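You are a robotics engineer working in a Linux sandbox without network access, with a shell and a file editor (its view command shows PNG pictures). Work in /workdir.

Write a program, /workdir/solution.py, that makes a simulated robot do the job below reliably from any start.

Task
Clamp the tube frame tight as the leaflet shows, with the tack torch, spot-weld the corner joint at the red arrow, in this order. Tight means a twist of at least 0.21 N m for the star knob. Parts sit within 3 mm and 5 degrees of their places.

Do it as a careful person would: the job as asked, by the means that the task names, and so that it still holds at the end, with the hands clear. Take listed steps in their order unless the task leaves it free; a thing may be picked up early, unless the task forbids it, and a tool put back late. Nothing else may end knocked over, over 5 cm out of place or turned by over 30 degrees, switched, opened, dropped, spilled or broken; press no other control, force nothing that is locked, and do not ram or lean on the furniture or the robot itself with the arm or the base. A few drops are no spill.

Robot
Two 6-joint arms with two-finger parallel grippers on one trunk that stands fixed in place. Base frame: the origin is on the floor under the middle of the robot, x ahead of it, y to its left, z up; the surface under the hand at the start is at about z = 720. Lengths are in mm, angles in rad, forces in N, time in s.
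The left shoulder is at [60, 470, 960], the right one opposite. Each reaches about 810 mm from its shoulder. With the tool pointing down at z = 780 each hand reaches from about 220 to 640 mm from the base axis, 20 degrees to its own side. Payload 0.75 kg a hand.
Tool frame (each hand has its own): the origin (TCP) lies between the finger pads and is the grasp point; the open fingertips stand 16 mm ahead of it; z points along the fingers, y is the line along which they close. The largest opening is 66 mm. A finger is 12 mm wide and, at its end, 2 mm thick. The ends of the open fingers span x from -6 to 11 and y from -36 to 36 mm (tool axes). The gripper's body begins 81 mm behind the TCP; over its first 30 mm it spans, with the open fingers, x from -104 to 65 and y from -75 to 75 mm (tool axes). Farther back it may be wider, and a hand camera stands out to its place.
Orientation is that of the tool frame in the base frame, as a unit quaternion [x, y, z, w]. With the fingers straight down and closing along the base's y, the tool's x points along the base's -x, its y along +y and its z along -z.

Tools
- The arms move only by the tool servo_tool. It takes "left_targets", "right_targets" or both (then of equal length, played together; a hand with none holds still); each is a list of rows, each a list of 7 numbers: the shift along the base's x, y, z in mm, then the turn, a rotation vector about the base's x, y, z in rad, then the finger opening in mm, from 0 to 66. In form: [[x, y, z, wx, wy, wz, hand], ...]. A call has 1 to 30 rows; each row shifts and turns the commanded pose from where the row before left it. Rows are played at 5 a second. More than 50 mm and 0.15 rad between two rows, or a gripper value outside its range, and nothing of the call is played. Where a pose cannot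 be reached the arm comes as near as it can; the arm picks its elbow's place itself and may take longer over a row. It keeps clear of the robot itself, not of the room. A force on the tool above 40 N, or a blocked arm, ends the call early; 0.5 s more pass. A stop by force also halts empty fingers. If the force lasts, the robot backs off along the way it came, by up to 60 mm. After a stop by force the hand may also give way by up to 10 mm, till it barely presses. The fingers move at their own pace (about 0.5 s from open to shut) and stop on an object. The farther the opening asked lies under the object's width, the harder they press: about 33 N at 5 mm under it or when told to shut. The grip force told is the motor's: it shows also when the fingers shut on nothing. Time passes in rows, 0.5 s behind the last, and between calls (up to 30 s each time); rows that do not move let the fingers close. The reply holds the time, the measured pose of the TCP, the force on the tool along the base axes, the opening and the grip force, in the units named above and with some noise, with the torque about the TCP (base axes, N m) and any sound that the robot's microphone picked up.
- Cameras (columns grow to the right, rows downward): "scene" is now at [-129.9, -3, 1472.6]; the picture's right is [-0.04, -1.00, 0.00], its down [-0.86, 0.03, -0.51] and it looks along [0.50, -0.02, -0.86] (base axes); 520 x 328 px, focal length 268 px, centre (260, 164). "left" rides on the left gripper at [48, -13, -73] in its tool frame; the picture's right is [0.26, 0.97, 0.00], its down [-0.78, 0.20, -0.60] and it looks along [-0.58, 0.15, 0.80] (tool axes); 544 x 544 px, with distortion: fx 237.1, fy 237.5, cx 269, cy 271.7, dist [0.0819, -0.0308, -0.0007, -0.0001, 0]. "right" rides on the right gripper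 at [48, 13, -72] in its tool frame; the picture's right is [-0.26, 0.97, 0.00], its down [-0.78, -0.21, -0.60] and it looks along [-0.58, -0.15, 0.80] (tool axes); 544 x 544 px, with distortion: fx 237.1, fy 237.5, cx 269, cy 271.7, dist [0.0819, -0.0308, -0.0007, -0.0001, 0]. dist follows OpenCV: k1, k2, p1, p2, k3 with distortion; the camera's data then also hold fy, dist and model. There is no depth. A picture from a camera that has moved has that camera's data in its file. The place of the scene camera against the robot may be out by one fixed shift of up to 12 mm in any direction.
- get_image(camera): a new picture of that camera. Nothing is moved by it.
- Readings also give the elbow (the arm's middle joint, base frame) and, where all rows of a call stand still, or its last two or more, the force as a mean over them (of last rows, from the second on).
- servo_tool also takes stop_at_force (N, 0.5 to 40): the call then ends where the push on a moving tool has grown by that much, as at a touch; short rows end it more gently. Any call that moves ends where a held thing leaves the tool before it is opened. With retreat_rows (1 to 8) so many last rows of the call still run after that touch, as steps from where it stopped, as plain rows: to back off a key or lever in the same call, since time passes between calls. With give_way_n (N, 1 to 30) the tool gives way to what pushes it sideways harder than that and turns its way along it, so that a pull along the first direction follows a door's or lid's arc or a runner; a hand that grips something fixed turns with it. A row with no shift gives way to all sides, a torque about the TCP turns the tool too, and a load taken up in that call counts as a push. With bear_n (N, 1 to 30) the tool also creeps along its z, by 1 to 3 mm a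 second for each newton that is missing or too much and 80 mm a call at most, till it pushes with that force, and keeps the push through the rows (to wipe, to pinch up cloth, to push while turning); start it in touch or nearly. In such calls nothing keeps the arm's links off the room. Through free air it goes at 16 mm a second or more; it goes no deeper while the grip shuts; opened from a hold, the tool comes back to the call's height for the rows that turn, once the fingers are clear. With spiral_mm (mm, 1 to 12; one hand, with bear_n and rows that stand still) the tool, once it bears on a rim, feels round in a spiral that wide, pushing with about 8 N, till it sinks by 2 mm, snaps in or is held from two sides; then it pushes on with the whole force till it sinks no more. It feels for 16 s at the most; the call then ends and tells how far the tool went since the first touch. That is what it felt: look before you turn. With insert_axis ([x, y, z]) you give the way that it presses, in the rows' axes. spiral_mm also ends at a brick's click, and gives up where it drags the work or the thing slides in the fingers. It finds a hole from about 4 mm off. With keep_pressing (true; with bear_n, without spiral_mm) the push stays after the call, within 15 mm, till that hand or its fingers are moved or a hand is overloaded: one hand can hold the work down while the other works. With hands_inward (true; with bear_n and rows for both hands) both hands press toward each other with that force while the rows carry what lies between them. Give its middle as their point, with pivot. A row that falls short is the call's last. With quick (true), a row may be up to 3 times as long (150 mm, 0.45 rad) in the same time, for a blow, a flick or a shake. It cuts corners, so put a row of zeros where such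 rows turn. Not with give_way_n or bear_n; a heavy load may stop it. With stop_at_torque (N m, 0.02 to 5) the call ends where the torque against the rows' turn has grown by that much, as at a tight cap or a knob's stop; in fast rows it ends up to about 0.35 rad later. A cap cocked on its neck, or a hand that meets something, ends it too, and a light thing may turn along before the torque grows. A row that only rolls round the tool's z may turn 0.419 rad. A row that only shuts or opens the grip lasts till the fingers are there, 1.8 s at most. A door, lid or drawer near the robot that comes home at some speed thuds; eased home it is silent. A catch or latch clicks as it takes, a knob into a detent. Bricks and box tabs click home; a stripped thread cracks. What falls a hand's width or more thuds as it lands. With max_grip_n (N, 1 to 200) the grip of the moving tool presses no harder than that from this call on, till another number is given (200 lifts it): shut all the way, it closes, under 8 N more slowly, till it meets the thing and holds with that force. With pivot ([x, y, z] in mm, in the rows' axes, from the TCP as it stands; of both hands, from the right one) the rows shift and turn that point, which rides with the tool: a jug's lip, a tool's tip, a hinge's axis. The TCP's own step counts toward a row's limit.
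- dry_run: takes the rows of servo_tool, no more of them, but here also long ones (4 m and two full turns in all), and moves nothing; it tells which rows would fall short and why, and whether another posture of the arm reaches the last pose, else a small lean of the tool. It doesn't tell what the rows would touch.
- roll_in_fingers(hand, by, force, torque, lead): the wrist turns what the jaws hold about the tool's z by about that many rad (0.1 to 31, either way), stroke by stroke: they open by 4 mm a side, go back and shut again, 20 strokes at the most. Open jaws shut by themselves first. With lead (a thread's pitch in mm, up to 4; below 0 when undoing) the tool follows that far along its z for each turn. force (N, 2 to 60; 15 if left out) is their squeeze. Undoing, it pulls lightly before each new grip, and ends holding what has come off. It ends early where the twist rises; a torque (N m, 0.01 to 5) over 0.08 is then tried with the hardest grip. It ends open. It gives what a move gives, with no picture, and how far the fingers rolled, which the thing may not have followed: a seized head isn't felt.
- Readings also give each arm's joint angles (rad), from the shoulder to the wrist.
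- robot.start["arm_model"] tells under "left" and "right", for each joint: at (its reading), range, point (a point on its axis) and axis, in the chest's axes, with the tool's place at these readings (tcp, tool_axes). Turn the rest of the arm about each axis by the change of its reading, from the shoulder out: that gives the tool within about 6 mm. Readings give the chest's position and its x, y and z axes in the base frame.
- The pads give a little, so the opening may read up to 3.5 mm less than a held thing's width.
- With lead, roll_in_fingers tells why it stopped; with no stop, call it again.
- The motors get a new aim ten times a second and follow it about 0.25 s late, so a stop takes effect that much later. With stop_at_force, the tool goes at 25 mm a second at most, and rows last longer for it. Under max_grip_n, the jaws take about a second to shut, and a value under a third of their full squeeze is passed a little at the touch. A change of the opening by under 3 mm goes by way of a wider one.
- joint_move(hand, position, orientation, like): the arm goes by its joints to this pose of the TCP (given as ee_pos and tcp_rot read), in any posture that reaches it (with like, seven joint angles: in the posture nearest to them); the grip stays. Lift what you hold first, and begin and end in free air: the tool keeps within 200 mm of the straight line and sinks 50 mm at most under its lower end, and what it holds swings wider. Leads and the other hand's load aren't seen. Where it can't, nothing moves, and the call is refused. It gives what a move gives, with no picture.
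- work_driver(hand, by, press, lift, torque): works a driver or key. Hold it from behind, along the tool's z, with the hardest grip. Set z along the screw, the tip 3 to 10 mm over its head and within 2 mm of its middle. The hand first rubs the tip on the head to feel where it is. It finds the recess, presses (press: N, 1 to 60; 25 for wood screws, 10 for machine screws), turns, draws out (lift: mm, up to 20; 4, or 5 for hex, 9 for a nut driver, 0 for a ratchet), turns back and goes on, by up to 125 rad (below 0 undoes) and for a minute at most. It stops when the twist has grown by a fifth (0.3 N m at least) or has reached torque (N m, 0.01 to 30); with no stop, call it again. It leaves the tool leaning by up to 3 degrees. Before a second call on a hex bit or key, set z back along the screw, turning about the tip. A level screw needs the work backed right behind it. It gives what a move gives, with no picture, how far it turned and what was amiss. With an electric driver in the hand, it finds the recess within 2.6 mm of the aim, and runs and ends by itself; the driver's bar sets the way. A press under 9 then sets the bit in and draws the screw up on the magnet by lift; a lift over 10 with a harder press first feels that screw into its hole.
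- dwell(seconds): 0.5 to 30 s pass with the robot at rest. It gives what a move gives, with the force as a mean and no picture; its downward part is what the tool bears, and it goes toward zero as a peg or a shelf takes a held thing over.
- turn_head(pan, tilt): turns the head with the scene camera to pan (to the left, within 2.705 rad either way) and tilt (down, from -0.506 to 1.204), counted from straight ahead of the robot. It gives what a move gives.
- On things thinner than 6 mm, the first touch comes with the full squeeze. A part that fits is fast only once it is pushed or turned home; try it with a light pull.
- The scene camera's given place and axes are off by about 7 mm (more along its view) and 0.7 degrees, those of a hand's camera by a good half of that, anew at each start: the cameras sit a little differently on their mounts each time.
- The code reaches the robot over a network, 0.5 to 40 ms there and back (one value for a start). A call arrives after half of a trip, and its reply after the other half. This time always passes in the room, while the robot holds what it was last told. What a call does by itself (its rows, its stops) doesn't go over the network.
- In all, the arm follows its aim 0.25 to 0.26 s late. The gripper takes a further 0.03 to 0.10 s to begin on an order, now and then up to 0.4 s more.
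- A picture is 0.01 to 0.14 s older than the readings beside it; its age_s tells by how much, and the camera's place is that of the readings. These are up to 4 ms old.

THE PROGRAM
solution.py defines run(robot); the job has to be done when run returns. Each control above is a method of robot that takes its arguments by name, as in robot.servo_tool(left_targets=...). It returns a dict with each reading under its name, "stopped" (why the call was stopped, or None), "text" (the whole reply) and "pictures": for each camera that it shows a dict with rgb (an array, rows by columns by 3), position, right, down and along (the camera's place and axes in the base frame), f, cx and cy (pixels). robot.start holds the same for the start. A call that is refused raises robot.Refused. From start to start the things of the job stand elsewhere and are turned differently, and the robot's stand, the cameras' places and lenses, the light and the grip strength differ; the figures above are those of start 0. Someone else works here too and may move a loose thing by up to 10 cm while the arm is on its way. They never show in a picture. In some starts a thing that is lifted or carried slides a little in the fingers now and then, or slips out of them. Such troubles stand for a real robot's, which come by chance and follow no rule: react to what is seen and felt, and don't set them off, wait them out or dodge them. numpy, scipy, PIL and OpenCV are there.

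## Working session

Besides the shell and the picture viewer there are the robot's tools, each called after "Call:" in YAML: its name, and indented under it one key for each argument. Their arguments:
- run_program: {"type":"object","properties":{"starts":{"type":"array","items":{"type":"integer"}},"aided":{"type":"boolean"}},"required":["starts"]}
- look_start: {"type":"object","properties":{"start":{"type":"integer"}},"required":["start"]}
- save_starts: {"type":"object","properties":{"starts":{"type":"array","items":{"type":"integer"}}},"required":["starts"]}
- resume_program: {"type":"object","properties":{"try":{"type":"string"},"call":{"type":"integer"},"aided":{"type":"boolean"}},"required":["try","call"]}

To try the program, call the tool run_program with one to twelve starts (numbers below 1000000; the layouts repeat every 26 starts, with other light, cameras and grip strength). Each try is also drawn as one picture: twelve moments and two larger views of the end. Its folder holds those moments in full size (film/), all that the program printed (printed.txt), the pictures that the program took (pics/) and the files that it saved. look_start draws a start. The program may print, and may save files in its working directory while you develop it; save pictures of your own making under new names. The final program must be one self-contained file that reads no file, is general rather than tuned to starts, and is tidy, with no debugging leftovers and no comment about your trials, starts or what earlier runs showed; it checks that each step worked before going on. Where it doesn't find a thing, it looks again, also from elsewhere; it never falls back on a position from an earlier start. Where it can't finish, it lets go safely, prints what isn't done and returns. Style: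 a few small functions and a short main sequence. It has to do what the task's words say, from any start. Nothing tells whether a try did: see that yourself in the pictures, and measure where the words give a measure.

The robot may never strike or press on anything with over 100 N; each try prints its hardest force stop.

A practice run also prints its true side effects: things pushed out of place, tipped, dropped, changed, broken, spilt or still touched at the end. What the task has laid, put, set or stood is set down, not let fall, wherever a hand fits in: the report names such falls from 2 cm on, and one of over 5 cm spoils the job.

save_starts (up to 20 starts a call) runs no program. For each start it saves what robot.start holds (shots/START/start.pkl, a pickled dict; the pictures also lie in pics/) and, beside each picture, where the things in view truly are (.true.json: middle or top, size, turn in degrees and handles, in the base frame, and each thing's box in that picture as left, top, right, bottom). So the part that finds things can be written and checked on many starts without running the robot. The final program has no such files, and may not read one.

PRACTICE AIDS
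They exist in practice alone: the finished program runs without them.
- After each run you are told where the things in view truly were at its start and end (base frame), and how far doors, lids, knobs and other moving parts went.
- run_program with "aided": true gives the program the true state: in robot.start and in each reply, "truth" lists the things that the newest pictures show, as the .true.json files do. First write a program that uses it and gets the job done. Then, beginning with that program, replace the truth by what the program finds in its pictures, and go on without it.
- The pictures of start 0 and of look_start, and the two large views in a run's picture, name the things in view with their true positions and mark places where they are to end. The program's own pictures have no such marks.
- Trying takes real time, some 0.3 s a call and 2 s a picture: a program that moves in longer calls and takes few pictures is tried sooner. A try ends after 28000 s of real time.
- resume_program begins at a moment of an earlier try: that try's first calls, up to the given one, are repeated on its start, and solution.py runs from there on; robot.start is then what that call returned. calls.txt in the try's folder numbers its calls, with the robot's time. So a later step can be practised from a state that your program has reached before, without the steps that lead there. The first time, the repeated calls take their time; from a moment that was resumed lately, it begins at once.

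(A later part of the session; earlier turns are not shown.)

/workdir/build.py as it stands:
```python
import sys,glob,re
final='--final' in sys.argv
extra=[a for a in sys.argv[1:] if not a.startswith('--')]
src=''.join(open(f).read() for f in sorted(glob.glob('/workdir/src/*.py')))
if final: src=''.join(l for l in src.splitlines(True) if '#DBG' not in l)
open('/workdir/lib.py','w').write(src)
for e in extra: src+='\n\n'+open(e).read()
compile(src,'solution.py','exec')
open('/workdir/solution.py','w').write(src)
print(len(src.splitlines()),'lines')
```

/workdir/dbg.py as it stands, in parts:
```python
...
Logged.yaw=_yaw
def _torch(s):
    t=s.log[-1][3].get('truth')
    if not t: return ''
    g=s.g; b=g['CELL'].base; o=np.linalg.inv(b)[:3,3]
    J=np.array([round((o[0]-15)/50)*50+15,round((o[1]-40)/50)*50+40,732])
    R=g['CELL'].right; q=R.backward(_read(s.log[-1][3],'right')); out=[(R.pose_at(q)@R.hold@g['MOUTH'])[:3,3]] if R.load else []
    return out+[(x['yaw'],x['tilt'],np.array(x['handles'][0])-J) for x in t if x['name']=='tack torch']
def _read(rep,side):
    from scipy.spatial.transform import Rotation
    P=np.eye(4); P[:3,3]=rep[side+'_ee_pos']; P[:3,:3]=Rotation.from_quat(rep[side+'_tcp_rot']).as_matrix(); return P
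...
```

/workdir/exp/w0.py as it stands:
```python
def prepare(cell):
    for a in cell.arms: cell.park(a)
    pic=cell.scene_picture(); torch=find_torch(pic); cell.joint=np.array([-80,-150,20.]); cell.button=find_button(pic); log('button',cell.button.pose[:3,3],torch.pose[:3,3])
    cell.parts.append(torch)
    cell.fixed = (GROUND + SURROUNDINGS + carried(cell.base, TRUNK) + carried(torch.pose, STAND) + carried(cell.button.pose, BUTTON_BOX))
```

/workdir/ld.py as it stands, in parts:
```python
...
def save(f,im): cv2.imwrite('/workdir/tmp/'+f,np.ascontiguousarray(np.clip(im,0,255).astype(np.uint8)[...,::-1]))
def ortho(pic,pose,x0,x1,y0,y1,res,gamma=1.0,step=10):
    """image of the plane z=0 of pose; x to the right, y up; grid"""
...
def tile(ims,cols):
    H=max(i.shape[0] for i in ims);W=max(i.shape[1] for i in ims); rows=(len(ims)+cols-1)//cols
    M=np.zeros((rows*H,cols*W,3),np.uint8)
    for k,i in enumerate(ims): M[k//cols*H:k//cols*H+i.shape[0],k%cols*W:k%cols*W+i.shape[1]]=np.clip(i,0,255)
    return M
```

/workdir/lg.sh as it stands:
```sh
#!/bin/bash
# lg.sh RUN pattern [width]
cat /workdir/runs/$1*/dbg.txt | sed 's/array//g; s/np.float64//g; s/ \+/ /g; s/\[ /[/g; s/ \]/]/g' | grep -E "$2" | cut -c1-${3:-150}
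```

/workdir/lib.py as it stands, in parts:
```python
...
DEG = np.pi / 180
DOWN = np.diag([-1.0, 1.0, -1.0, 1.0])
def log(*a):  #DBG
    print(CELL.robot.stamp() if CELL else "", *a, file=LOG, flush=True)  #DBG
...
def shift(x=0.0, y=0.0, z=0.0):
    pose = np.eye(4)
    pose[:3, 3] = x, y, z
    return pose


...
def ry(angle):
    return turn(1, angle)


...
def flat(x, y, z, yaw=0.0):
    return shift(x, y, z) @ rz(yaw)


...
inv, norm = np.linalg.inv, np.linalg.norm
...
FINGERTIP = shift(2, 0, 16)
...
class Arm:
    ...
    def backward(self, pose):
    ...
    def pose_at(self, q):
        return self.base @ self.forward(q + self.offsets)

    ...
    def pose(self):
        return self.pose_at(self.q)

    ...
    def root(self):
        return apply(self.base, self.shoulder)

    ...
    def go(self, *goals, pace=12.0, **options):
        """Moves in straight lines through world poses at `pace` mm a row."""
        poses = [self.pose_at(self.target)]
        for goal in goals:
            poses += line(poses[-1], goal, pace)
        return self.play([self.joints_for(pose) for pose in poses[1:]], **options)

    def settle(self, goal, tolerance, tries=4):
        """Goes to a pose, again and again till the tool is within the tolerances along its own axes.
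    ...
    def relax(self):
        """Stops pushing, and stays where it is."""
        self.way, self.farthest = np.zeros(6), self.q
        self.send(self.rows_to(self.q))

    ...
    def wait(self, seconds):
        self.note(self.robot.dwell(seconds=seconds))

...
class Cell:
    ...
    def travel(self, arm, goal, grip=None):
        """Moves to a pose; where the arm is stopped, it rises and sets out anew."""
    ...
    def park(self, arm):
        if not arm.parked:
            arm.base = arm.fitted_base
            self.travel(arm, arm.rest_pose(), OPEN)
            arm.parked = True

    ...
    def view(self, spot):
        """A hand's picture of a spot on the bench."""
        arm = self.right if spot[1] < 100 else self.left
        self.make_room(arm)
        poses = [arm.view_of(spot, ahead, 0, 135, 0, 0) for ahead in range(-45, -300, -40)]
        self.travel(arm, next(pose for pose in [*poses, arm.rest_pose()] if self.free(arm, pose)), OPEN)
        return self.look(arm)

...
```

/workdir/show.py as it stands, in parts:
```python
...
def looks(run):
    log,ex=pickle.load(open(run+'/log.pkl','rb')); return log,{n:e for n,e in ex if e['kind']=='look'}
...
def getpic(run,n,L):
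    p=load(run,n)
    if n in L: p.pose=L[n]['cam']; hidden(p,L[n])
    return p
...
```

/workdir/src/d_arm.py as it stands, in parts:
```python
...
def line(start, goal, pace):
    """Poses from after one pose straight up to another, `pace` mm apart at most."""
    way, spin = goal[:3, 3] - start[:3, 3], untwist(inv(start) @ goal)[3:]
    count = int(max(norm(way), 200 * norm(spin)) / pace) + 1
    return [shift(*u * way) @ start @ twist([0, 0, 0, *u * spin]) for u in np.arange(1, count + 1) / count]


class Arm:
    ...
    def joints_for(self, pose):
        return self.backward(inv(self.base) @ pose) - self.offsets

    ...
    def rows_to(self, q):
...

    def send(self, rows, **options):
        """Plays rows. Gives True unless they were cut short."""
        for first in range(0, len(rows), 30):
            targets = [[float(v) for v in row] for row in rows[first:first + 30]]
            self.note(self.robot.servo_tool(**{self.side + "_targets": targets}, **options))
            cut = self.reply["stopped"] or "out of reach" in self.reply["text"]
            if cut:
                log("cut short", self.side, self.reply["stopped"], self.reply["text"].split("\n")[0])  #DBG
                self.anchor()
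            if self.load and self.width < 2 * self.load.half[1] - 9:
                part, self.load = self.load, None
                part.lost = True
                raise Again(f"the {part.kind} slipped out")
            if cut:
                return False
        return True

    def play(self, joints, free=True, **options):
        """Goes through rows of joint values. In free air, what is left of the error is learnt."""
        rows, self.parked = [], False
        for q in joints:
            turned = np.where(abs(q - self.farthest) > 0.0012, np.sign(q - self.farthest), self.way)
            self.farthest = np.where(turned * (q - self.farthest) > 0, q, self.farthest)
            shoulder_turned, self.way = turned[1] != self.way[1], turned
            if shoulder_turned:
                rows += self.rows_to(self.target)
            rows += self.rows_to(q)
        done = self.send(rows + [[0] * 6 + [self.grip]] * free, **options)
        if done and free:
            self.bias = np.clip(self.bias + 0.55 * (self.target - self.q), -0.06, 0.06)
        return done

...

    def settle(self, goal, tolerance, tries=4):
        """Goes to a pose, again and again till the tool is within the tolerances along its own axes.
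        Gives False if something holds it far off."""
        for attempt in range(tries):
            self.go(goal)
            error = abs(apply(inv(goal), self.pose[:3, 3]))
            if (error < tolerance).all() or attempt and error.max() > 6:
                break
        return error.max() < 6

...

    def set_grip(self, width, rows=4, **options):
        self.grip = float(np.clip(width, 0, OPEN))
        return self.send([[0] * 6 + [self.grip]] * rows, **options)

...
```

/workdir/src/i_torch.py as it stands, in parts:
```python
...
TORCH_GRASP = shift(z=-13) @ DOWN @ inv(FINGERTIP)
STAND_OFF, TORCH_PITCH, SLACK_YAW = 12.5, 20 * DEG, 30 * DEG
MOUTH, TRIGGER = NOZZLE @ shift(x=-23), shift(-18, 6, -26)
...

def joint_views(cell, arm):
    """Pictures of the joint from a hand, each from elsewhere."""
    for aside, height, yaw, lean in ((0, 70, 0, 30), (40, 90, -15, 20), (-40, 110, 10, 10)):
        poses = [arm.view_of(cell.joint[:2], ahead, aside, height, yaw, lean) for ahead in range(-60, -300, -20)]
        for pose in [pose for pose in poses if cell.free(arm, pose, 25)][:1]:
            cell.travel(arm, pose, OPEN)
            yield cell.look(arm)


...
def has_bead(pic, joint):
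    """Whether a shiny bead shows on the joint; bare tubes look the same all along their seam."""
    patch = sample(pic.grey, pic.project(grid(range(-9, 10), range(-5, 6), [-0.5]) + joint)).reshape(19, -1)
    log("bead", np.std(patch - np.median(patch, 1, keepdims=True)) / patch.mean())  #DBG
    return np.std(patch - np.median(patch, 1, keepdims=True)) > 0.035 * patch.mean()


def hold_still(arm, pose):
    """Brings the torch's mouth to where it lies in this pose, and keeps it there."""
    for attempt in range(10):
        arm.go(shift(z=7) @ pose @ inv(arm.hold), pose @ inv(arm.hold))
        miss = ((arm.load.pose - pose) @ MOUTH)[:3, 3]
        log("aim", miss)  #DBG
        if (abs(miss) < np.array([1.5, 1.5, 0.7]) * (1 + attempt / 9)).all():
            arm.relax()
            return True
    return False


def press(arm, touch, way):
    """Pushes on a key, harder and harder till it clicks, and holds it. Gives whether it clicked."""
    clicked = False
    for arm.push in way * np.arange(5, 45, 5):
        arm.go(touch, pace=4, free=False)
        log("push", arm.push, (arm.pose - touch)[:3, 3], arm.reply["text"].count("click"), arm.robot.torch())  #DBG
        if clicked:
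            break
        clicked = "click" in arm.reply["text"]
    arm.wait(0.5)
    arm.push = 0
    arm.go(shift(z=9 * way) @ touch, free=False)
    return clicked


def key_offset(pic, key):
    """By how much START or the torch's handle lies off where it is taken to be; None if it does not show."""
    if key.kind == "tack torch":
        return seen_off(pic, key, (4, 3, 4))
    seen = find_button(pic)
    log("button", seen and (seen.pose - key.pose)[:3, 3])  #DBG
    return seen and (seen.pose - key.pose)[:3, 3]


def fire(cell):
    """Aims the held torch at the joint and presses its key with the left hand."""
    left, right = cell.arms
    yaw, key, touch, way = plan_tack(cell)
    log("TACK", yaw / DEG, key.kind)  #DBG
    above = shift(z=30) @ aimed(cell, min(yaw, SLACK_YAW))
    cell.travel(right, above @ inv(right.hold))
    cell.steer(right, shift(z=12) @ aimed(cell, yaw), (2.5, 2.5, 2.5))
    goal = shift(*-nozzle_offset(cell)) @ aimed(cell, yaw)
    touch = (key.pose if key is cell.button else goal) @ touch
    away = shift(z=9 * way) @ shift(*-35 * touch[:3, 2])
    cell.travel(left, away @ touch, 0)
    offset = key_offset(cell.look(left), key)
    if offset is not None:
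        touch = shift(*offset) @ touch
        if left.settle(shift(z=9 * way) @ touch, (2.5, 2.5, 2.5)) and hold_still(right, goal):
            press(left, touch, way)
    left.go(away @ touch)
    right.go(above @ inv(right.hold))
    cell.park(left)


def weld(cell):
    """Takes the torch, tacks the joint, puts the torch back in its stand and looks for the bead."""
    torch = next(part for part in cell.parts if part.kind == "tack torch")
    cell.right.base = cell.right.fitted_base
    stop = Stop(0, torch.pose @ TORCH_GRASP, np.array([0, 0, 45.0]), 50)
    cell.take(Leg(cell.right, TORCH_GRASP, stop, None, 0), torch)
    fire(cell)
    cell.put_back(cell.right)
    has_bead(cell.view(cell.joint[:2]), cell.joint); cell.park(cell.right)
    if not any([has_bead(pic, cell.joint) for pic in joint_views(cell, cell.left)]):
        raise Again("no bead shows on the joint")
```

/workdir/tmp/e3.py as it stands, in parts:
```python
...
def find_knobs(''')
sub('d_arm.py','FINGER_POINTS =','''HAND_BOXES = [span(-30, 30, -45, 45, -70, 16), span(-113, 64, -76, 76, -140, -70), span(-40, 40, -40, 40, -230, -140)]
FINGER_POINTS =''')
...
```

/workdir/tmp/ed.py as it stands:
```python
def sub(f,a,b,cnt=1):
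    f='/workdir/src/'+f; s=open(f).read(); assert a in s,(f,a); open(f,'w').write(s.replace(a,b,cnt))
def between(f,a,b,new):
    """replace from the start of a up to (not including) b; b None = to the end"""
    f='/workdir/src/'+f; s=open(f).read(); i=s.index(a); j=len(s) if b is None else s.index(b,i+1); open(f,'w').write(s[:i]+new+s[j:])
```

View /workdir/tmp/a.png

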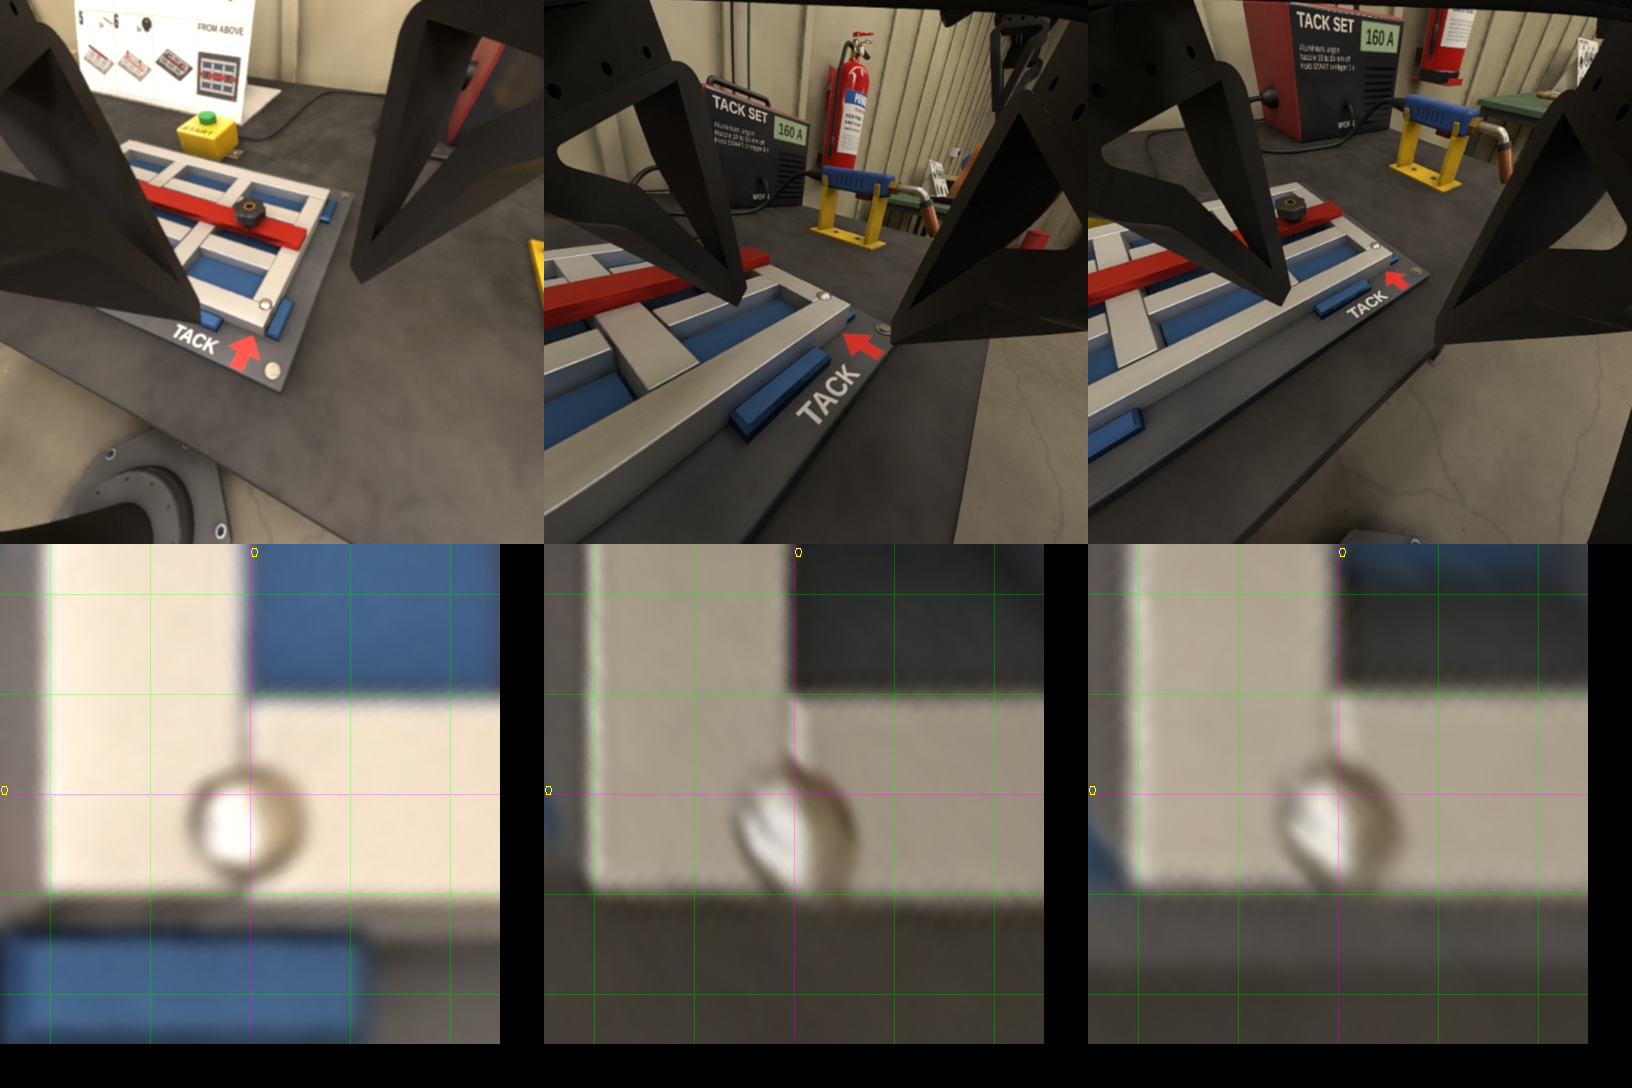

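```bash
cd /workdir/tmp; python3 - <<'E'
from ed import *
between('i_torch.py','def press(','def key_offset','''def press(arm, touch, way):
    """Pushes on a key with a few newtons for a good second."""
    for arm.push in (0, 30 * way):
        arm.go(touch, pace=3, free=False)
        log("push", arm.push, (arm.pose - touch)[:3, 3], arm.reply["text"].count("click"), arm.robot.torch())  #DBG
    arm.wait(HOLD)
    log("held", arm.push, (arm.pose - touch)[:3, 3], arm.reply["text"].count("click"), arm.robot.torch())  #DBG
    arm.push = 0
    arm.go(shift(z=12 * way) @ touch, free=False)
    log("off", arm.push, (arm.pose - touch)[:3, 3], arm.reply["text"].count("click"), arm.robot.torch())  #DBG


''')
sub('i_torch.py','STAND_OFF, TORCH_PITCH, SLACK_YAW = 12.5,','STAND_OFF, HOLD, TORCH_PITCH, SLACK_YAW = 12.5, 0.8,')
sub('i_torch.py','''            arm.relax()
''','')
sub('i_torch.py','left.settle(shift(z=9 * way) @ touch','left.settle(shift(z=12 * way) @ touch')
sub('i_torch.py','away = shift(z=9 * way) @ shift(*-35 * touch[:3, 2])','away = shift(z=12 * way) @ shift(*-45 * touch[:3, 2])')
sub('i_torch.py','''    right.go(above @ inv(right.hold))
    cell.park(left)
''','''    right.go(above @ inv(right.hold))
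    left.go(away @ away @ touch)
    cell.park(left)
''')
sub('i_torch.py','''    has_bead(cell.view(cell.joint[:2]), cell.joint); cell.park(cell.right)
    if not any([has_bead(pic, cell.joint) for pic in joint_views(cell, cell.left)]):''','''    if not has_bead(cell.view(cell.joint[:2]), cell.joint):''')
sub('i_torch.py','''def joint_views(cell, arm):
    """Pictures of the joint from a hand, each from elsewhere."""
''','''def joint_views(cell, arm):
    """Pictures of the joint from a hand, each from elsewhere."""
''')
E
cd ..; sed -i "s/    if not t: return ''\n    g=s.g/XX/" dbg.py; python3 - <<'E'
s=open('/workdir/dbg.py').read()
a=s.index('def _torch(s):'); b=s.index('def _read(')
s=s[:a]+'''def _torch(s):
    rep=next(l[3] for l in s.log[::-1] if 'right_ee_pos' in l[3]); t=rep.get('truth') or []
    g=s.g; b=g['CELL'].base; o=np.linalg.inv(b)[:3,3]
    J=np.array([round((o[0]-15)/50)*50+15,round((o[1]-40)/50)*50+40,732])
    R=g['CELL'].right; q=R.backward(_read(rep,'right')); out=[(R.pose_at(q)@R.hold@g['MOUTH'])[:3,3],rep['right_ft_force'][2]] if R.load else []
    return out+[(x['yaw'],x['tilt'],np.array(x['handles'][0])-J) for x in t if x['name']=='tack torch']
'''+s[b:]
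open('/workdir/dbg.py','w').write(s)
E
cat > exp/w2.py <<'E'
RESUME='/workdir/runs/024_start0/state_831.pkl'
def plan_tack(cell):
    left, button = cell.left, cell.button
    heading = np.arctan2(*(button.pose[:2, 3] - left.root[:2])[::-1])
    return 0.0, button, flat(0, 0, 8, heading) @ shift(-6) @ ry(-50 * DEG) @ DOWN @ inv(FINGERTIP) @ shift(x=-6), 1
def resumed(cell):
    prepare(cell); weld(cell); log(cell.robot.torch()); cell.park(cell.right)
E
echo "HOLD=6" > exp/p.py; python3 build.py exp/w0.py exp/w2.py exp/p.py
```

```text
1664 lines
```

Call:
resume_program:
  try: "024_start0"
  call: 831
  aided: true

```text
start 0: the program ran to its end; ended at 1485 s after 45 calls; force stops 0; side effects: tack button was pressed out of turn; picture: runs/033_start0/film.png
truly, at the start (base frame, mm): long tube middle [479.0, 152.0, 730.0], turned 0.0 degrees; long tube middle [469.0, 204.0, 730.0], turned 4.0 degrees; cross tube middle [406.0, 263.0, 730.0], turned 4.0 degrees; cross tube middle [585.0, 275.0, 730.0], turned 0.0 degrees; cross tube middle [447.0, 366.0, 730.0], turned 3.0 degrees; cross tube middle [662.0, 390.0, 730.0], turned 83.0 degrees; short tube middle [334.0, -269.0, 730.0], turned 1.0 degrees; short tube middle [342.0, -353.0, 730.0], turned 107.0 degrees; short tube middle [473.0, -289.0, 730.0], turned 14.0 degrees; short tube middle [440.0, -355.0, 730.0], turned 2.0 degrees; short tube middle [663.0, -250.0, 730.0], turned 25.0 degrees; short tube middle [603.0, -348.0, 730.0], turned -128.0 degrees; clamp bar middle [435.0, 453.0, 725.0], turned 15.0 degrees; star knob middle [410.0, -424.0, 730.0], turned -166.0 degrees; star knob middle [384.0, -504.0, 730.0], turned 120.0 degrees; tack torch middle [497.0, -480.0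, 800.0], turned 180.0 degrees
truly, at the end (base frame, mm): long tube middle [375.0, -60.0, 742.0], turned 90.0 degrees; long tube middle [555.0, -60.0, 742.0], turned -90.0 degrees; cross tube middle [464.0, -210.0, 742.0], turned -180.0 degrees; cross tube middle [465.0, 90.0, 742.0], turned 0.0 degrees; cross tube middle [465.0, -110.0, 742.0], turned -180.0 degrees; cross tube middle [466.0, -10.0, 742.0], turned 0.0 degrees; short tube middle [430.0, 41.0, 742.0], turned 90.0 degrees; short tube middle [430.0, -59.0, 742.0], turned 90.0 degrees; short tube middle [500.0, 41.0, 742.0], turned -90.0 degrees; short tube middle [430.0, -161.0, 742.0], turned 90.0 degrees; short tube middle [500.0, -161.0, 742.0], turned 90.0 degrees; short tube middle [500.0, -61.0, 742.0], turned -90.0 degrees; clamp bar middle [465.0, -59.0, 757.0], turned 90.0 degrees; star knob middle [465.0, 40.0, 772.0], turned -118.0 degrees; star knob middle [465.0, -160.0, 772.0], turned 129.0 degrees; tack torch middle [499.0, -481.0, 800.0], turned 180.0 degrees
real 61 s
```

```bash
cd /workdir; ./lg.sh 033 'seen|button|aim|push|held|off|bead|tight|SOUND|Error' 200; echo "STAND_OFF=8" > exp/p.py; python3 build.py exp/w0.py exp/w2.py exp/p.py
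```

```text
[1 1409s] button [191.69 69.61 33.] [61.87 -420.1 91.]
[12 1421s] TACK 0.0 start button
[15 1425s] tight travel 12.690974677286817 18
[18 1433s] seen nozzle 1.0 (44, 44, 9, 9) [-0.77 -0.08 0.21]
[18 1433s] seen cross tube 0.75 (52, 39, 0, 0) [-0. 0.02 -1.08]
[18 1433s] tight travel 7.993091369317503 18
[20 1439s] button [-5.03 -0.64 0.]
[22 1441s] aim [-0.2 -1.79 -0.63]
[23 1443s] aim [0.54 -2.07 -0.12]
[24 1444s] aim [-0.17 -1.94 1.72]
[25 1446s] aim [0.07 -1.01 -1.98]
[26 1448s] aim [-1.07 0.86 -0.18]
[27 1449s] push 0 [-0.62 -1.22 1.01] 0 [([-77.68, -149.24, 30.21]), 1.3, (180.0, 19, ([51., -151., 139.]))]
[28 1450s] SOUND heard: click
[28 1450s] push 30 [-2.1 -0.83 -4.88] 1 [([-77.59, -149.44, 29.71]), 0.1, (180.0, 19, ([51., -151., 139.]))]
[29 1456s] held 30 [-2.31 -0.67 -4.78] 0 [([-78.34, -150.14, 28.4]), -0.8, (180.0, 19, ([50., -152., 137.]))]
[30 1457s] off 0 [0.21 1.85 8.76] 0 [([-78.44, -150.24, 28.1]), 0.1, (180.0, 19, ([50., -152., 137.]))]
[44 1482s] bead 0.11170269
1664 lines
```

Call:
resume_program:
  try: "024_start0"
  call: 831
  aided: true

```text
start 0: the program ran to its end; ended at 1479 s after 45 calls; force stops 1, the hardest at 40 N; side effects: tack button was pressed out of turn; picture: runs/034_start0/film.png
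truly, at the start (base frame, mm): long tube middle [479.0, 152.0, 730.0], turned 0.0 degrees; long tube middle [469.0, 204.0, 730.0], turned 4.0 degrees; cross tube middle [406.0, 263.0, 730.0], turned 4.0 degrees; cross tube middle [585.0, 275.0, 730.0], turned 0.0 degrees; cross tube middle [447.0, 366.0, 730.0], turned 3.0 degrees; cross tube middle [662.0, 390.0, 730.0], turned 83.0 degrees; short tube middle [334.0, -269.0, 730.0], turned 1.0 degrees; short tube middle [342.0, -353.0, 730.0], turned 107.0 degrees; short tube middle [473.0, -289.0, 730.0], turned 14.0 degrees; short tube middle [440.0, -355.0, 730.0], turned 2.0 degrees; short tube middle [663.0, -250.0, 730.0], turned 25.0 degrees; short tube middle [603.0, -348.0, 730.0], turned -128.0 degrees; clamp bar middle [435.0, 453.0, 725.0], turned 15.0 degrees; star knob middle [410.0, -424.0, 730.0], turned -166.0 degrees; star knob middle [384.0, -504.0, 730.0], turned 120.0 degrees; tack torch middle [497.0, -480.0, 800.0], turned 180.0 degrees
truly, at the end (base frame, mm): long tube middle [375.0, -60.0, 742.0], turned 90.0 degrees; long tube middle [555.0, -60.0, 742.0], turned -90.0 degrees; cross tube middle [464.0, -210.0, 742.0], turned -180.0 degrees; cross tube middle [465.0, 90.0, 742.0], turned 0.0 degrees; cross tube middle [465.0, -110.0, 742.0], turned -180.0 degrees; cross tube middle [466.0, -10.0, 742.0], turned 0.0 degrees; short tube middle [430.0, 41.0, 742.0], turned 90.0 degrees; short tube middle [430.0, -59.0, 742.0], turned 90.0 degrees; short tube middle [500.0, 41.0, 742.0], turned -90.0 degrees; short tube middle [430.0, -161.0, 742.0], turned 90.0 degrees; short tube middle [500.0, -161.0, 742.0], turned 90.0 degrees; short tube middle [500.0, -61.0, 742.0], turned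 -90.0 degrees; clamp bar middle [465.0, -59.0, 757.0], turned 90.0 degrees; star knob middle [465.0, 40.0, 772.0], turned -118.0 degrees; star knob middle [465.0, -160.0, 772.0], turned 129.0 degrees; tack torch middle [500.0, -481.0, 800.0], turned 180.0 degrees
real 52 s
```

```bash
cd /workdir; ./lg.sh 034 'seen|button|aim|push|held|off|bead|tight|SOUND|Error' 200; echo "STAND_OFF=18" > exp/p.py; python3 build.py exp/w0.py exp/w2.py exp/p.py
```

```text
[1 1409s] button [191.14 69.77 33.] [61.8 -420.11 91.]
[12 1421s] TACK 0.0 start button
[16 1427s] tight travel 15.11430730719328 18
[19 1435s] seen nozzle 1.0 (45, 45, 9, 9) [-0.73 -0.12 0.01]
[19 1435s] seen cross tube 0.77 (52, 40, 0, 0) [-0. 0.01 -1.01]
[19 1435s] tight travel 10.658571865989282 18
[21 1440s] button [-4.55 -0.55 0.]
[24 1444s] aim [-0.71 -0.44 -0.61]
[25 1445s] push 0 [-0.61 -2.06 3.37] 0 [([-78.49, -150.69, 25.67]), 1.4, (180.0, 19, ([51., -153., 135.]))]
[26 1446s] SOUND heard: click
[26 1446s] push 30 [-4.85 -2.62 -3.23] 1 [([-79.62, -149.65, 25.48]), -1.9, (179.0, 19, ([50., -153., 134.]))]
[27 1448s] held 30 [-4.69 -2.67 -2.76] 0 [([-80.04, -149.86, 25.43]), -1.5, (179.0, 19, ([50., -153., 134.]))]
[28 1449s] off 0 [6.51 -3.46 29.84] 0 [([-80.13, -149.77, 25.23]), -1.9, (179.0, 19, ([50., -153., 134.]))]
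[44 1476s] bead 0.23617558
1664 lines
```

Call:
resume_program:
  try: "024_start0"
  call: 831
  aided: true

```text
start 0: the program ran to its end; ended at 1475 s after 42 calls; force stops 0; side effects: tack button was pressed out of turn; picture: runs/035_start0/film.png
truly, at the start (base frame, mm): long tube middle [479.0, 152.0, 730.0], turned 0.0 degrees; long tube middle [469.0, 204.0, 730.0], turned 4.0 degrees; cross tube middle [406.0, 263.0, 730.0], turned 4.0 degrees; cross tube middle [585.0, 275.0, 730.0], turned 0.0 degrees; cross tube middle [447.0, 366.0, 730.0], turned 3.0 degrees; cross tube middle [662.0, 390.0, 730.0], turned 83.0 degrees; short tube middle [334.0, -269.0, 730.0], turned 1.0 degrees; short tube middle [342.0, -353.0, 730.0], turned 107.0 degrees; short tube middle [473.0, -289.0, 730.0], turned 14.0 degrees; short tube middle [440.0, -355.0, 730.0], turned 2.0 degrees; short tube middle [663.0, -250.0, 730.0], turned 25.0 degrees; short tube middle [603.0, -348.0, 730.0], turned -128.0 degrees; clamp bar middle [435.0, 453.0, 725.0], turned 15.0 degrees; star knob middle [410.0, -424.0, 730.0], turned -166.0 degrees; star knob middle [384.0, -504.0, 730.0], turned 120.0 degrees; tack torch middle [497.0, -480.0, 800.0], turned 180.0 degrees
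truly, at the end (base frame, mm): long tube middle [375.0, -60.0, 742.0], turned 90.0 degrees; long tube middle [555.0, -60.0, 742.0], turned -90.0 degrees; cross tube middle [464.0, -210.0, 742.0], turned -180.0 degrees; cross tube middle [465.0, 90.0, 742.0], turned 0.0 degrees; cross tube middle [465.0, -110.0, 742.0], turned -180.0 degrees; cross tube middle [466.0, -10.0, 742.0], turned 0.0 degrees; short tube middle [430.0, 41.0, 742.0], turned 90.0 degrees; short tube middle [430.0, -59.0, 742.0], turned 90.0 degrees; short tube middle [500.0, 41.0, 742.0], turned -90.0 degrees; short tube middle [430.0, -161.0, 742.0], turned 90.0 degrees; short tube middle [500.0, -161.0, 742.0], turned 90.0 degrees; short tube middle [500.0, -61.0, 742.0], turned -90.0 degrees; clamp bar middle [465.0, -59.0, 757.0], turned 90.0 degrees; star knob middle [465.0, 40.0, 772.0], turned -118.0 degrees; star knob middle [465.0, -160.0, 772.0], turned 129.0 degrees; tack torch middle [499.0, -481.0, 800.0], turned 180.0 degrees
real 48 s
```

```bash
cd /workdir; ./lg.sh 035 'seen|button|aim|push|held|off|bead|tight|SOUND|Error' 200
```

```text
[1 1409s] button [191.14 69.77 33.] [61.8 -420.11 91.]
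[12 1421s] TACK 0.0 start button
[15 1425s] tight travel 4.735913888008188 18
[18 1434s] seen nozzle 1.0 (44, 44, 9, 9) [-0.79 0.07 0.16]
[18 1434s] seen cross tube 0.78 (50, 39, 0, 0) [-0. 0.01 -0.81]
[18 1434s] tight travel 3.1709810668240896 18
[20 1439s] button [-5.11 -0.34 0.]
[23 1442s] aim [-1.23 -0.91 0.61]
[24 1444s] push 0 [-0.79 -0.19 0.33] 0 [([-77. , -151.35, 37.02]), 1.5, (180.0, 19, ([52., -154., 146.]))]
[25 1445s] SOUND heard: click
[25 1445s] push 30 [-1.64 0.17 -4.65] 1 [([-77.1 , -151.55, 36.72]), 1.2, (180.0, 19, ([52., -154., 146.]))]
[26 1446s] held 30 [-1.65 0.14 -4.76] 0 [([-77. , -151.55, 36.42]), 0.2, (180.0, 19, ([52., -154., 145.]))]
[27 1447s] off 0 [0.06 -0.19 13.95] 0 [([-77.1 , -151.65, 36.02]), 1.2, (180.0, 19, ([52., -154., 145.]))]
[41 1471s] bead 0.2776723
```

```bash
cd /workdir; python3 - <<'E'
import sys; sys.path.insert(0,'/workdir')
from show import *
ims=[];o=[]
for r,n in (('033',44),('034',44),('035',41)):
    run=f'/workdir/runs/{r}_start0'; log,L=looks(run)
    p=getpic(run,n,L); ims.append(p.rgb[::-1,::-1]); o.append(ortho(p,shift(-80,-150,19.5),-25,25,-25,25,.1))
    for l in log:
        if l[3].get('stopped'): print(r,l[0],l[3]['stopped'],l[3]['left_ft_force'],l[3]['left_joint angles'])
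save('a.png',tile(ims+o,3))
E
echo "" > exp/p.py; python3 build.py exp/w0.py exp/w2.py exp/p.py
```

```text
034 26 stopped in row 1 (left hand): the force on the tool passed its limit at 40 N (the readings are from after the stop); the commanded pose is now the measured one [-4.7, 2.8, 2.4] [0.654, 1.141, 0.0, 0.812, 0.103, 0.286, -0.01]
1664 lines
```

View /workdir/tmp/a.png

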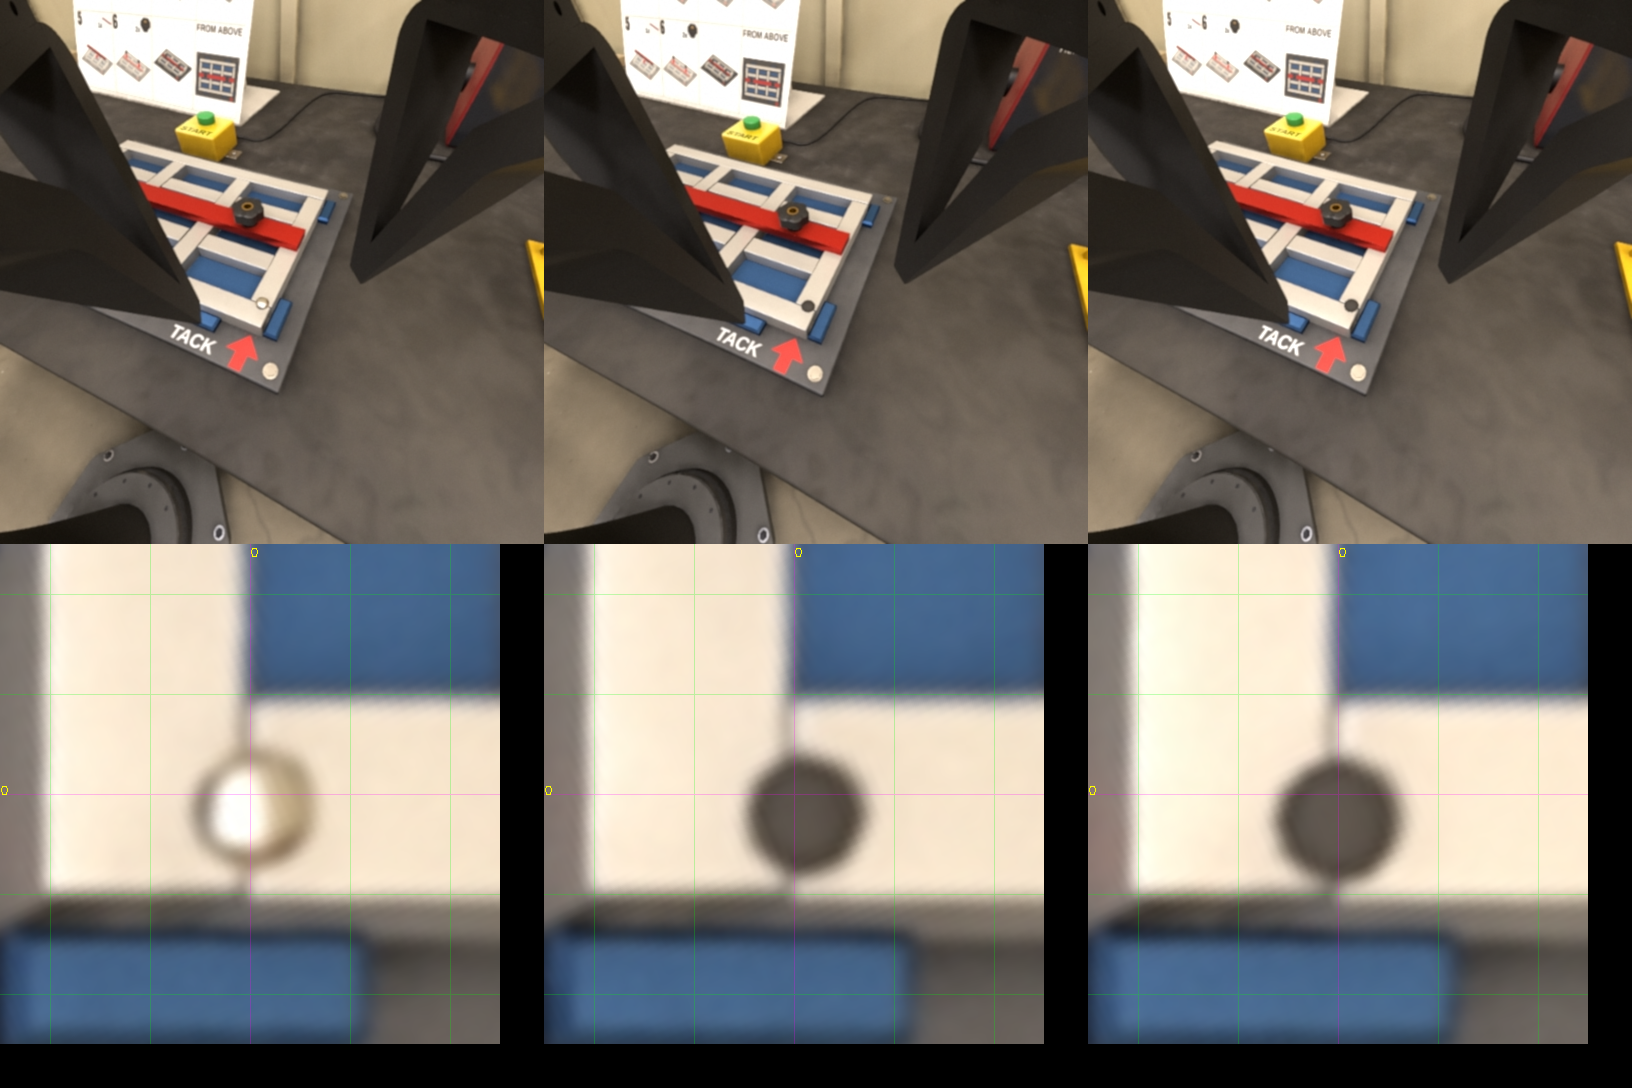

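Call:
resume_program:
  try: "024_start0"
  call: 831
  aided: true

```text
start 0: the program ran to its end; ended at 1477 s after 44 calls; force stops 0; side effects: tack button was pressed out of turn; picture: runs/036_start0/film.png
truly, at the start (base frame, mm): long tube middle [479.0, 152.0, 730.0], turned 0.0 degrees; long tube middle [469.0, 204.0, 730.0], turned 4.0 degrees; cross tube middle [406.0, 263.0, 730.0], turned 4.0 degrees; cross tube middle [585.0, 275.0, 730.0], turned 0.0 degrees; cross tube middle [447.0, 366.0, 730.0], turned 3.0 degrees; cross tube middle [662.0, 390.0, 730.0], turned 83.0 degrees; short tube middle [334.0, -269.0, 730.0], turned 1.0 degrees; short tube middle [342.0, -353.0, 730.0], turned 107.0 degrees; short tube middle [473.0, -289.0, 730.0], turned 14.0 degrees; short tube middle [440.0, -355.0, 730.0], turned 2.0 degrees; short tube middle [663.0, -250.0, 730.0], turned 25.0 degrees; short tube middle [603.0, -348.0, 730.0], turned -128.0 degrees; clamp bar middle [435.0, 453.0, 725.0], turned 15.0 degrees; star knob middle [410.0, -424.0, 730.0], turned -166.0 degrees; star knob middle [384.0, -504.0, 730.0], turned 120.0 degrees; tack torch middle [497.0, -480.0, 800.0], turned 180.0 degrees
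truly, at the end (base frame, mm): long tube middle [375.0, -60.0, 742.0], turned 90.0 degrees; long tube middle [555.0, -60.0, 742.0], turned -90.0 degrees; cross tube middle [464.0, -210.0, 742.0], turned -180.0 degrees; cross tube middle [465.0, 90.0, 742.0], turned 0.0 degrees; cross tube middle [465.0, -110.0, 742.0], turned -180.0 degrees; cross tube middle [466.0, -10.0, 742.0], turned 0.0 degrees; short tube middle [430.0, 41.0, 742.0], turned 90.0 degrees; short tube middle [430.0, -59.0, 742.0], turned 90.0 degrees; short tube middle [500.0, 41.0, 742.0], turned -90.0 degrees; short tube middle [430.0, -161.0, 742.0], turned 90.0 degrees; short tube middle [500.0, -161.0, 742.0], turned 90.0 degrees; short tube middle [500.0, -61.0, 742.0], turned -90.0 degrees; clamp bar middle [465.0, -59.0, 757.0], turned 90.0 degrees; star knob middle [465.0, 40.0, 772.0], turned -118.0 degrees; star knob middle [465.0, -160.0, 772.0], turned 129.0 degrees; tack torch middle [500.0, -481.0, 800.0], turned 180.0 degrees
real 54 s
```

```bash
cd /workdir; ./lg.sh 036 'seen|button|aim|push|held|off|bead|tight|SOUND|Error|cut' 200
```

```text
[1 1409s] button [191.14 69.77 33.] [61.8 -420.11 91.]
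[12 1421s] TACK 0.0 start button
[15 1425s] tight travel 12.089278188108665 18
[18 1433s] seen nozzle 1.0 (45, 45, 9, 9) [-0.56 0.07 -0.25]
[18 1433s] seen cross tube 0.77 (52, 40, 0, 0) [-0. 0.02 -1.04]
[18 1433s] tight travel 7.900966965423413 18
[20 1439s] button [-5.38 0.06 0.]
[24 1443s] aim [-1.87 0.78 -0.6]
[25 1445s] aim [0.48 -1.4 0.52]
[26 1446s] push 0 [-0.3 -0.75 0.79] 0 [([-76.36, -151.65, 31.41]), 2.0, (180.0, 19, ([52., -153., 141.]))]
[27 1447s] SOUND heard: click
[27 1447s] push 30 [-0.92 -0.32 -4.23] 1 [([-76.56, -152.05, 31.01]), 1.3, (180.0, 19, ([52., -153., 141.]))]
[28 1448s] held 30 [-0.87 -0.36 -4.31] 0 [([-76.88, -152.45, 30.86]), 0.4, (180.0, 19, ([52., -153., 140.]))]
[29 1449s] off 0 [1.03 -0.58 12.71] 0 [([-77.08, -152.25, 30.46]), 0.3, (180.0, 19, ([52., -153., 140.]))]
[43 1474s] bead 0.1093222
```

```bash
cd /workdir/tmp; python3 - <<'E'
from ed import *
between('d_arm.py','    def play(self','    def settle(','''    def rows_along(self, joints):
        rows = []
        for q in joints:
            turned = np.where(abs(q - self.farthest) > 0.0012, np.sign(q - self.farthest), self.way)
            self.farthest = np.where(turned * (q - self.farthest) > 0, q, self.farthest)
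            shoulder_turned, self.way = turned[1] != self.way[1], turned
            if shoulder_turned:
                rows += self.rows_to(self.target)
            rows += self.rows_to(q)
        return rows

    def play(self, joints, free=True):
        """Goes through rows of joint values. In free air, what is left of the error is learnt."""
        self.parked = False
        done = self.send(self.rows_along(joints) + [[0] * 6 + [self.grip]] * free)
        if done and free:
            self.bias = np.clip(self.bias + 0.55 * (self.target - self.q), -0.06, 0.06)
        return done

    def straight(self, goals, pace):
        """Rows of joint values along straight lines through world poses, at `pace` mm a row."""
        poses = [self.pose_at(self.target)]
        for goal in goals:
            poses += line(poses[-1], goal, pace)
        return [self.joints_for(pose) for pose in poses[1:]]

    def go(self, *goals, pace=12.0, free=True):
        return self.play(self.straight(goals, pace), free)

''')
sub('d_arm.py','def send(self, rows, **options):','def send(self, rows):')
sub('d_arm.py','targets}, **options))','targets}))')
sub('d_arm.py','def set_grip(self, width, rows=4, **options):','def set_grip(self, width, rows=4):')
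sub('d_arm.py','* rows, **options)','* rows)')
between('i_torch.py','def press(','def key_offset','''def press(arm, touch, way):
    """Pushes on a key with a few newtons for a good second, and lets go."""
    rows = arm.rows_along(arm.straight([touch], 4))
    for arm.push in way * PUSH * np.r_[0.4, 0.7, [1] * HOLD, 0]:
        rows += arm.rows_to(arm.target)
    arm.send(rows + arm.rows_along(arm.straight([shift(z=12 * way) @ touch], 8)))
    log("off", len(rows), (arm.pose - touch)[:3, 3], arm.reply["text"].count("click"), arm.robot.torch())  #DBG


''')
sub('i_torch.py','STAND_OFF, HOLD, TORCH_PITCH, SLACK_YAW = 12.5, 0.8,','STAND_OFF, HOLD, PUSH, TORCH_PITCH, SLACK_YAW = 12.5, 6, 28,')
sub('i_torch.py','''pose @ inv(arm.hold))
        miss''','''pose @ inv(arm.hold))
        arm.relax()
        miss''')
E
cd ..; grep -n "options" src/*.py; echo "HOLD=18; PUSH=15" > exp/p.py; python3 build.py exp/w0.py exp/w2.py exp/p.py; grep -h SOUND runs/026*/dbg.txt runs/025*/dbg.txt
```

```text
src/a_geometry.py:22:np.set_printoptions(precision=2, suppress=True, linewidth=200)  #DBG
1669 lines
[23 1446s] SOUND heard: click
[40 1462s] SOUND heard: click
```

Call:
resume_program:
  try: "024_start0"
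  call: 831
  aided: true

```text
start 0: the program ran to its end; ended at 1484 s after 46 calls; force stops 0; side effects: none; picture: runs/037_start0/film.png
truly, at the start (base frame, mm): long tube middle [479.0, 152.0, 730.0], turned 0.0 degrees; long tube middle [469.0, 204.0, 730.0], turned 4.0 degrees; cross tube middle [406.0, 263.0, 730.0], turned 4.0 degrees; cross tube middle [585.0, 275.0, 730.0], turned 0.0 degrees; cross tube middle [447.0, 366.0, 730.0], turned 3.0 degrees; cross tube middle [662.0, 390.0, 730.0], turned 83.0 degrees; short tube middle [334.0, -269.0, 730.0], turned 1.0 degrees; short tube middle [342.0, -353.0, 730.0], turned 107.0 degrees; short tube middle [473.0, -289.0, 730.0], turned 14.0 degrees; short tube middle [440.0, -355.0, 730.0], turned 2.0 degrees; short tube middle [663.0, -250.0, 730.0], turned 25.0 degrees; short tube middle [603.0, -348.0, 730.0], turned -128.0 degrees; clamp bar middle [435.0, 453.0, 725.0], turned 15.0 degrees; star knob middle [410.0, -424.0, 730.0], turned -166.0 degrees; star knob middle [384.0, -504.0, 730.0], turned 120.0 degrees; tack torch middle [497.0, -480.0, 800.0], turned 180.0 degrees
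truly, at the end (base frame, mm): long tube middle [375.0, -60.0, 742.0], turned 90.0 degrees; long tube middle [555.0, -60.0, 742.0], turned -90.0 degrees; cross tube middle [464.0, -210.0, 742.0], turned -180.0 degrees; cross tube middle [465.0, 90.0, 742.0], turned 0.0 degrees; cross tube middle [465.0, -110.0, 742.0], turned -180.0 degrees; cross tube middle [466.0, -10.0, 742.0], turned 0.0 degrees; short tube middle [430.0, 41.0, 742.0], turned 90.0 degrees; short tube middle [430.0, -59.0, 742.0], turned 90.0 degrees; short tube middle [500.0, 41.0, 742.0], turned -90.0 degrees; short tube middle [430.0, -161.0, 742.0], turned 90.0 degrees; short tube middle [500.0, -161.0, 742.0], turned 90.0 degrees; short tube middle [500.0, -61.0, 742.0], turned -90.0 degrees; clamp bar middle [465.0, -59.0, 757.0], turned 90.0 degrees; star knob middle [465.0, 40.0, 772.0], turned -118.0 degrees; star knob middle [465.0, -160.0, 772.0], turned 129.0 degrees; tack torch middle [500.0, -479.0, 800.0], turned 179.0 degrees
real 68 s
```

```bash
cd /workdir; ./lg.sh 037 'aim|push|held|off|bead|SOUND|Error|cut' 200; cat > exp/w3.py <<'E'
RESUME='/workdir/runs/024_start0/state_831.pkl'
HOLD=4; PUSH=15
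def resumed(cell):
    prepare(cell)
    left, button = cell.left, cell.button
    heading = np.arctan2(*(button.pose[:2, 3] - left.root[:2])[::-1])
    touch=shift(-5)@button.pose@flat(0, 0, 8, heading) @ shift(-6) @ ry(-50 * DEG) @ DOWN @ inv(FINGERTIP) @ shift(x=-6)
    cell.travel(left,shift(z=40)@touch,0); left.settle(shift(z=12)@touch,(2,2,2)); press(left,touch,1); cell.park(left)
E
python3 build.py exp/w0.py exp/w3.py
```

```text
[24 1443s] aim [-3.59 -1.25 0.38]
[26 1445s] aim [-1.1 -2.28 0.62]
[28 1448s] aim [-0.76 -2.08 -0.24]
[30 1450s] aim [0.69 0.1 -0.17]
[31 1456s] SOUND heard: click
[31 1456s] off 25 [0.12 0.54 11.46] 1 [([-75.3 , -149.75, 31.9]), -5.9, (180.0, 19, ([54., -151., 141.]))]
[45 1480s] bead 0.1064933
1667 lines
```

Call:
resume_program:
  try: "024_start0"
  call: 831
  aided: true

```text
start 0: the program ran to its end; ended at 1425 s after 7 calls; force stops 0; side effects: none; picture: runs/038_start0/film.png
truly, at the start (base frame, mm): long tube middle [479.0, 152.0, 730.0], turned 0.0 degrees; long tube middle [469.0, 204.0, 730.0], turned 4.0 degrees; cross tube middle [406.0, 263.0, 730.0], turned 4.0 degrees; cross tube middle [585.0, 275.0, 730.0], turned 0.0 degrees; cross tube middle [447.0, 366.0, 730.0], turned 3.0 degrees; cross tube middle [662.0, 390.0, 730.0], turned 83.0 degrees; short tube middle [334.0, -269.0, 730.0], turned 1.0 degrees; short tube middle [342.0, -353.0, 730.0], turned 107.0 degrees; short tube middle [473.0, -289.0, 730.0], turned 14.0 degrees; short tube middle [440.0, -355.0, 730.0], turned 2.0 degrees; short tube middle [663.0, -250.0, 730.0], turned 25.0 degrees; short tube middle [603.0, -348.0, 730.0], turned -128.0 degrees; clamp bar middle [435.0, 453.0, 725.0], turned 15.0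 degrees; star knob middle [410.0, -424.0, 730.0], turned -166.0 degrees; star knob middle [384.0, -504.0, 730.0], turned 120.0 degrees; tack torch middle [497.0, -480.0, 800.0], turned 180.0 degrees
truly, at the end (base frame, mm): long tube middle [375.0, -60.0, 742.0], turned 90.0 degrees; long tube middle [555.0, -60.0, 742.0], turned -90.0 degrees; cross tube middle [464.0, -210.0, 742.0], turned -180.0 degrees; cross tube middle [465.0, 90.0, 742.0], turned 0.0 degrees; cross tube middle [465.0, -110.0, 742.0], turned -180.0 degrees; cross tube middle [466.0, -10.0, 742.0], turned 0.0 degrees; short tube middle [430.0, 41.0, 742.0], turned 90.0 degrees; short tube middle [430.0, -59.0, 742.0], turned 90.0 degrees; short tube middle [500.0, 41.0, 742.0], turned -90.0 degrees; short tube middle [430.0, -161.0, 742.0], turned 90.0 degrees; short tube middle [500.0, -161.0, 742.0], turned 90.0 degrees; short tube middle [500.0, -61.0, 742.0], turned -90.0 degrees; clamp bar middle [465.0, -59.0, 757.0], turned 90.0 degrees; star knob middle [465.0, 40.0, 772.0], turned -118.0 degrees; star knob middle [465.0, -160.0, 772.0], turned 129.0 degrees; tack torch middle [497.0, -480.0, 800.0], turned 180.0 degrees
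real 9 s
```

```bash
cd /workdir; ./lg.sh 038 'aim|push|held|off|bead|SOUND|Error|cut' 200
```

```text
[6 1420s] SOUND heard: click
[6 1420s] off 11 [-1.06 3.16 13.74] 1 [(180.0, 0, ([60., -420., 91.]))]
```

```bash
cd /workdir; sed -i 's/HOLD=4; PUSH=15/HOLD=4; PUSH=30/' exp/w3.py; python3 build.py exp/w0.py exp/w3.py
```

```text
1667 lines
```

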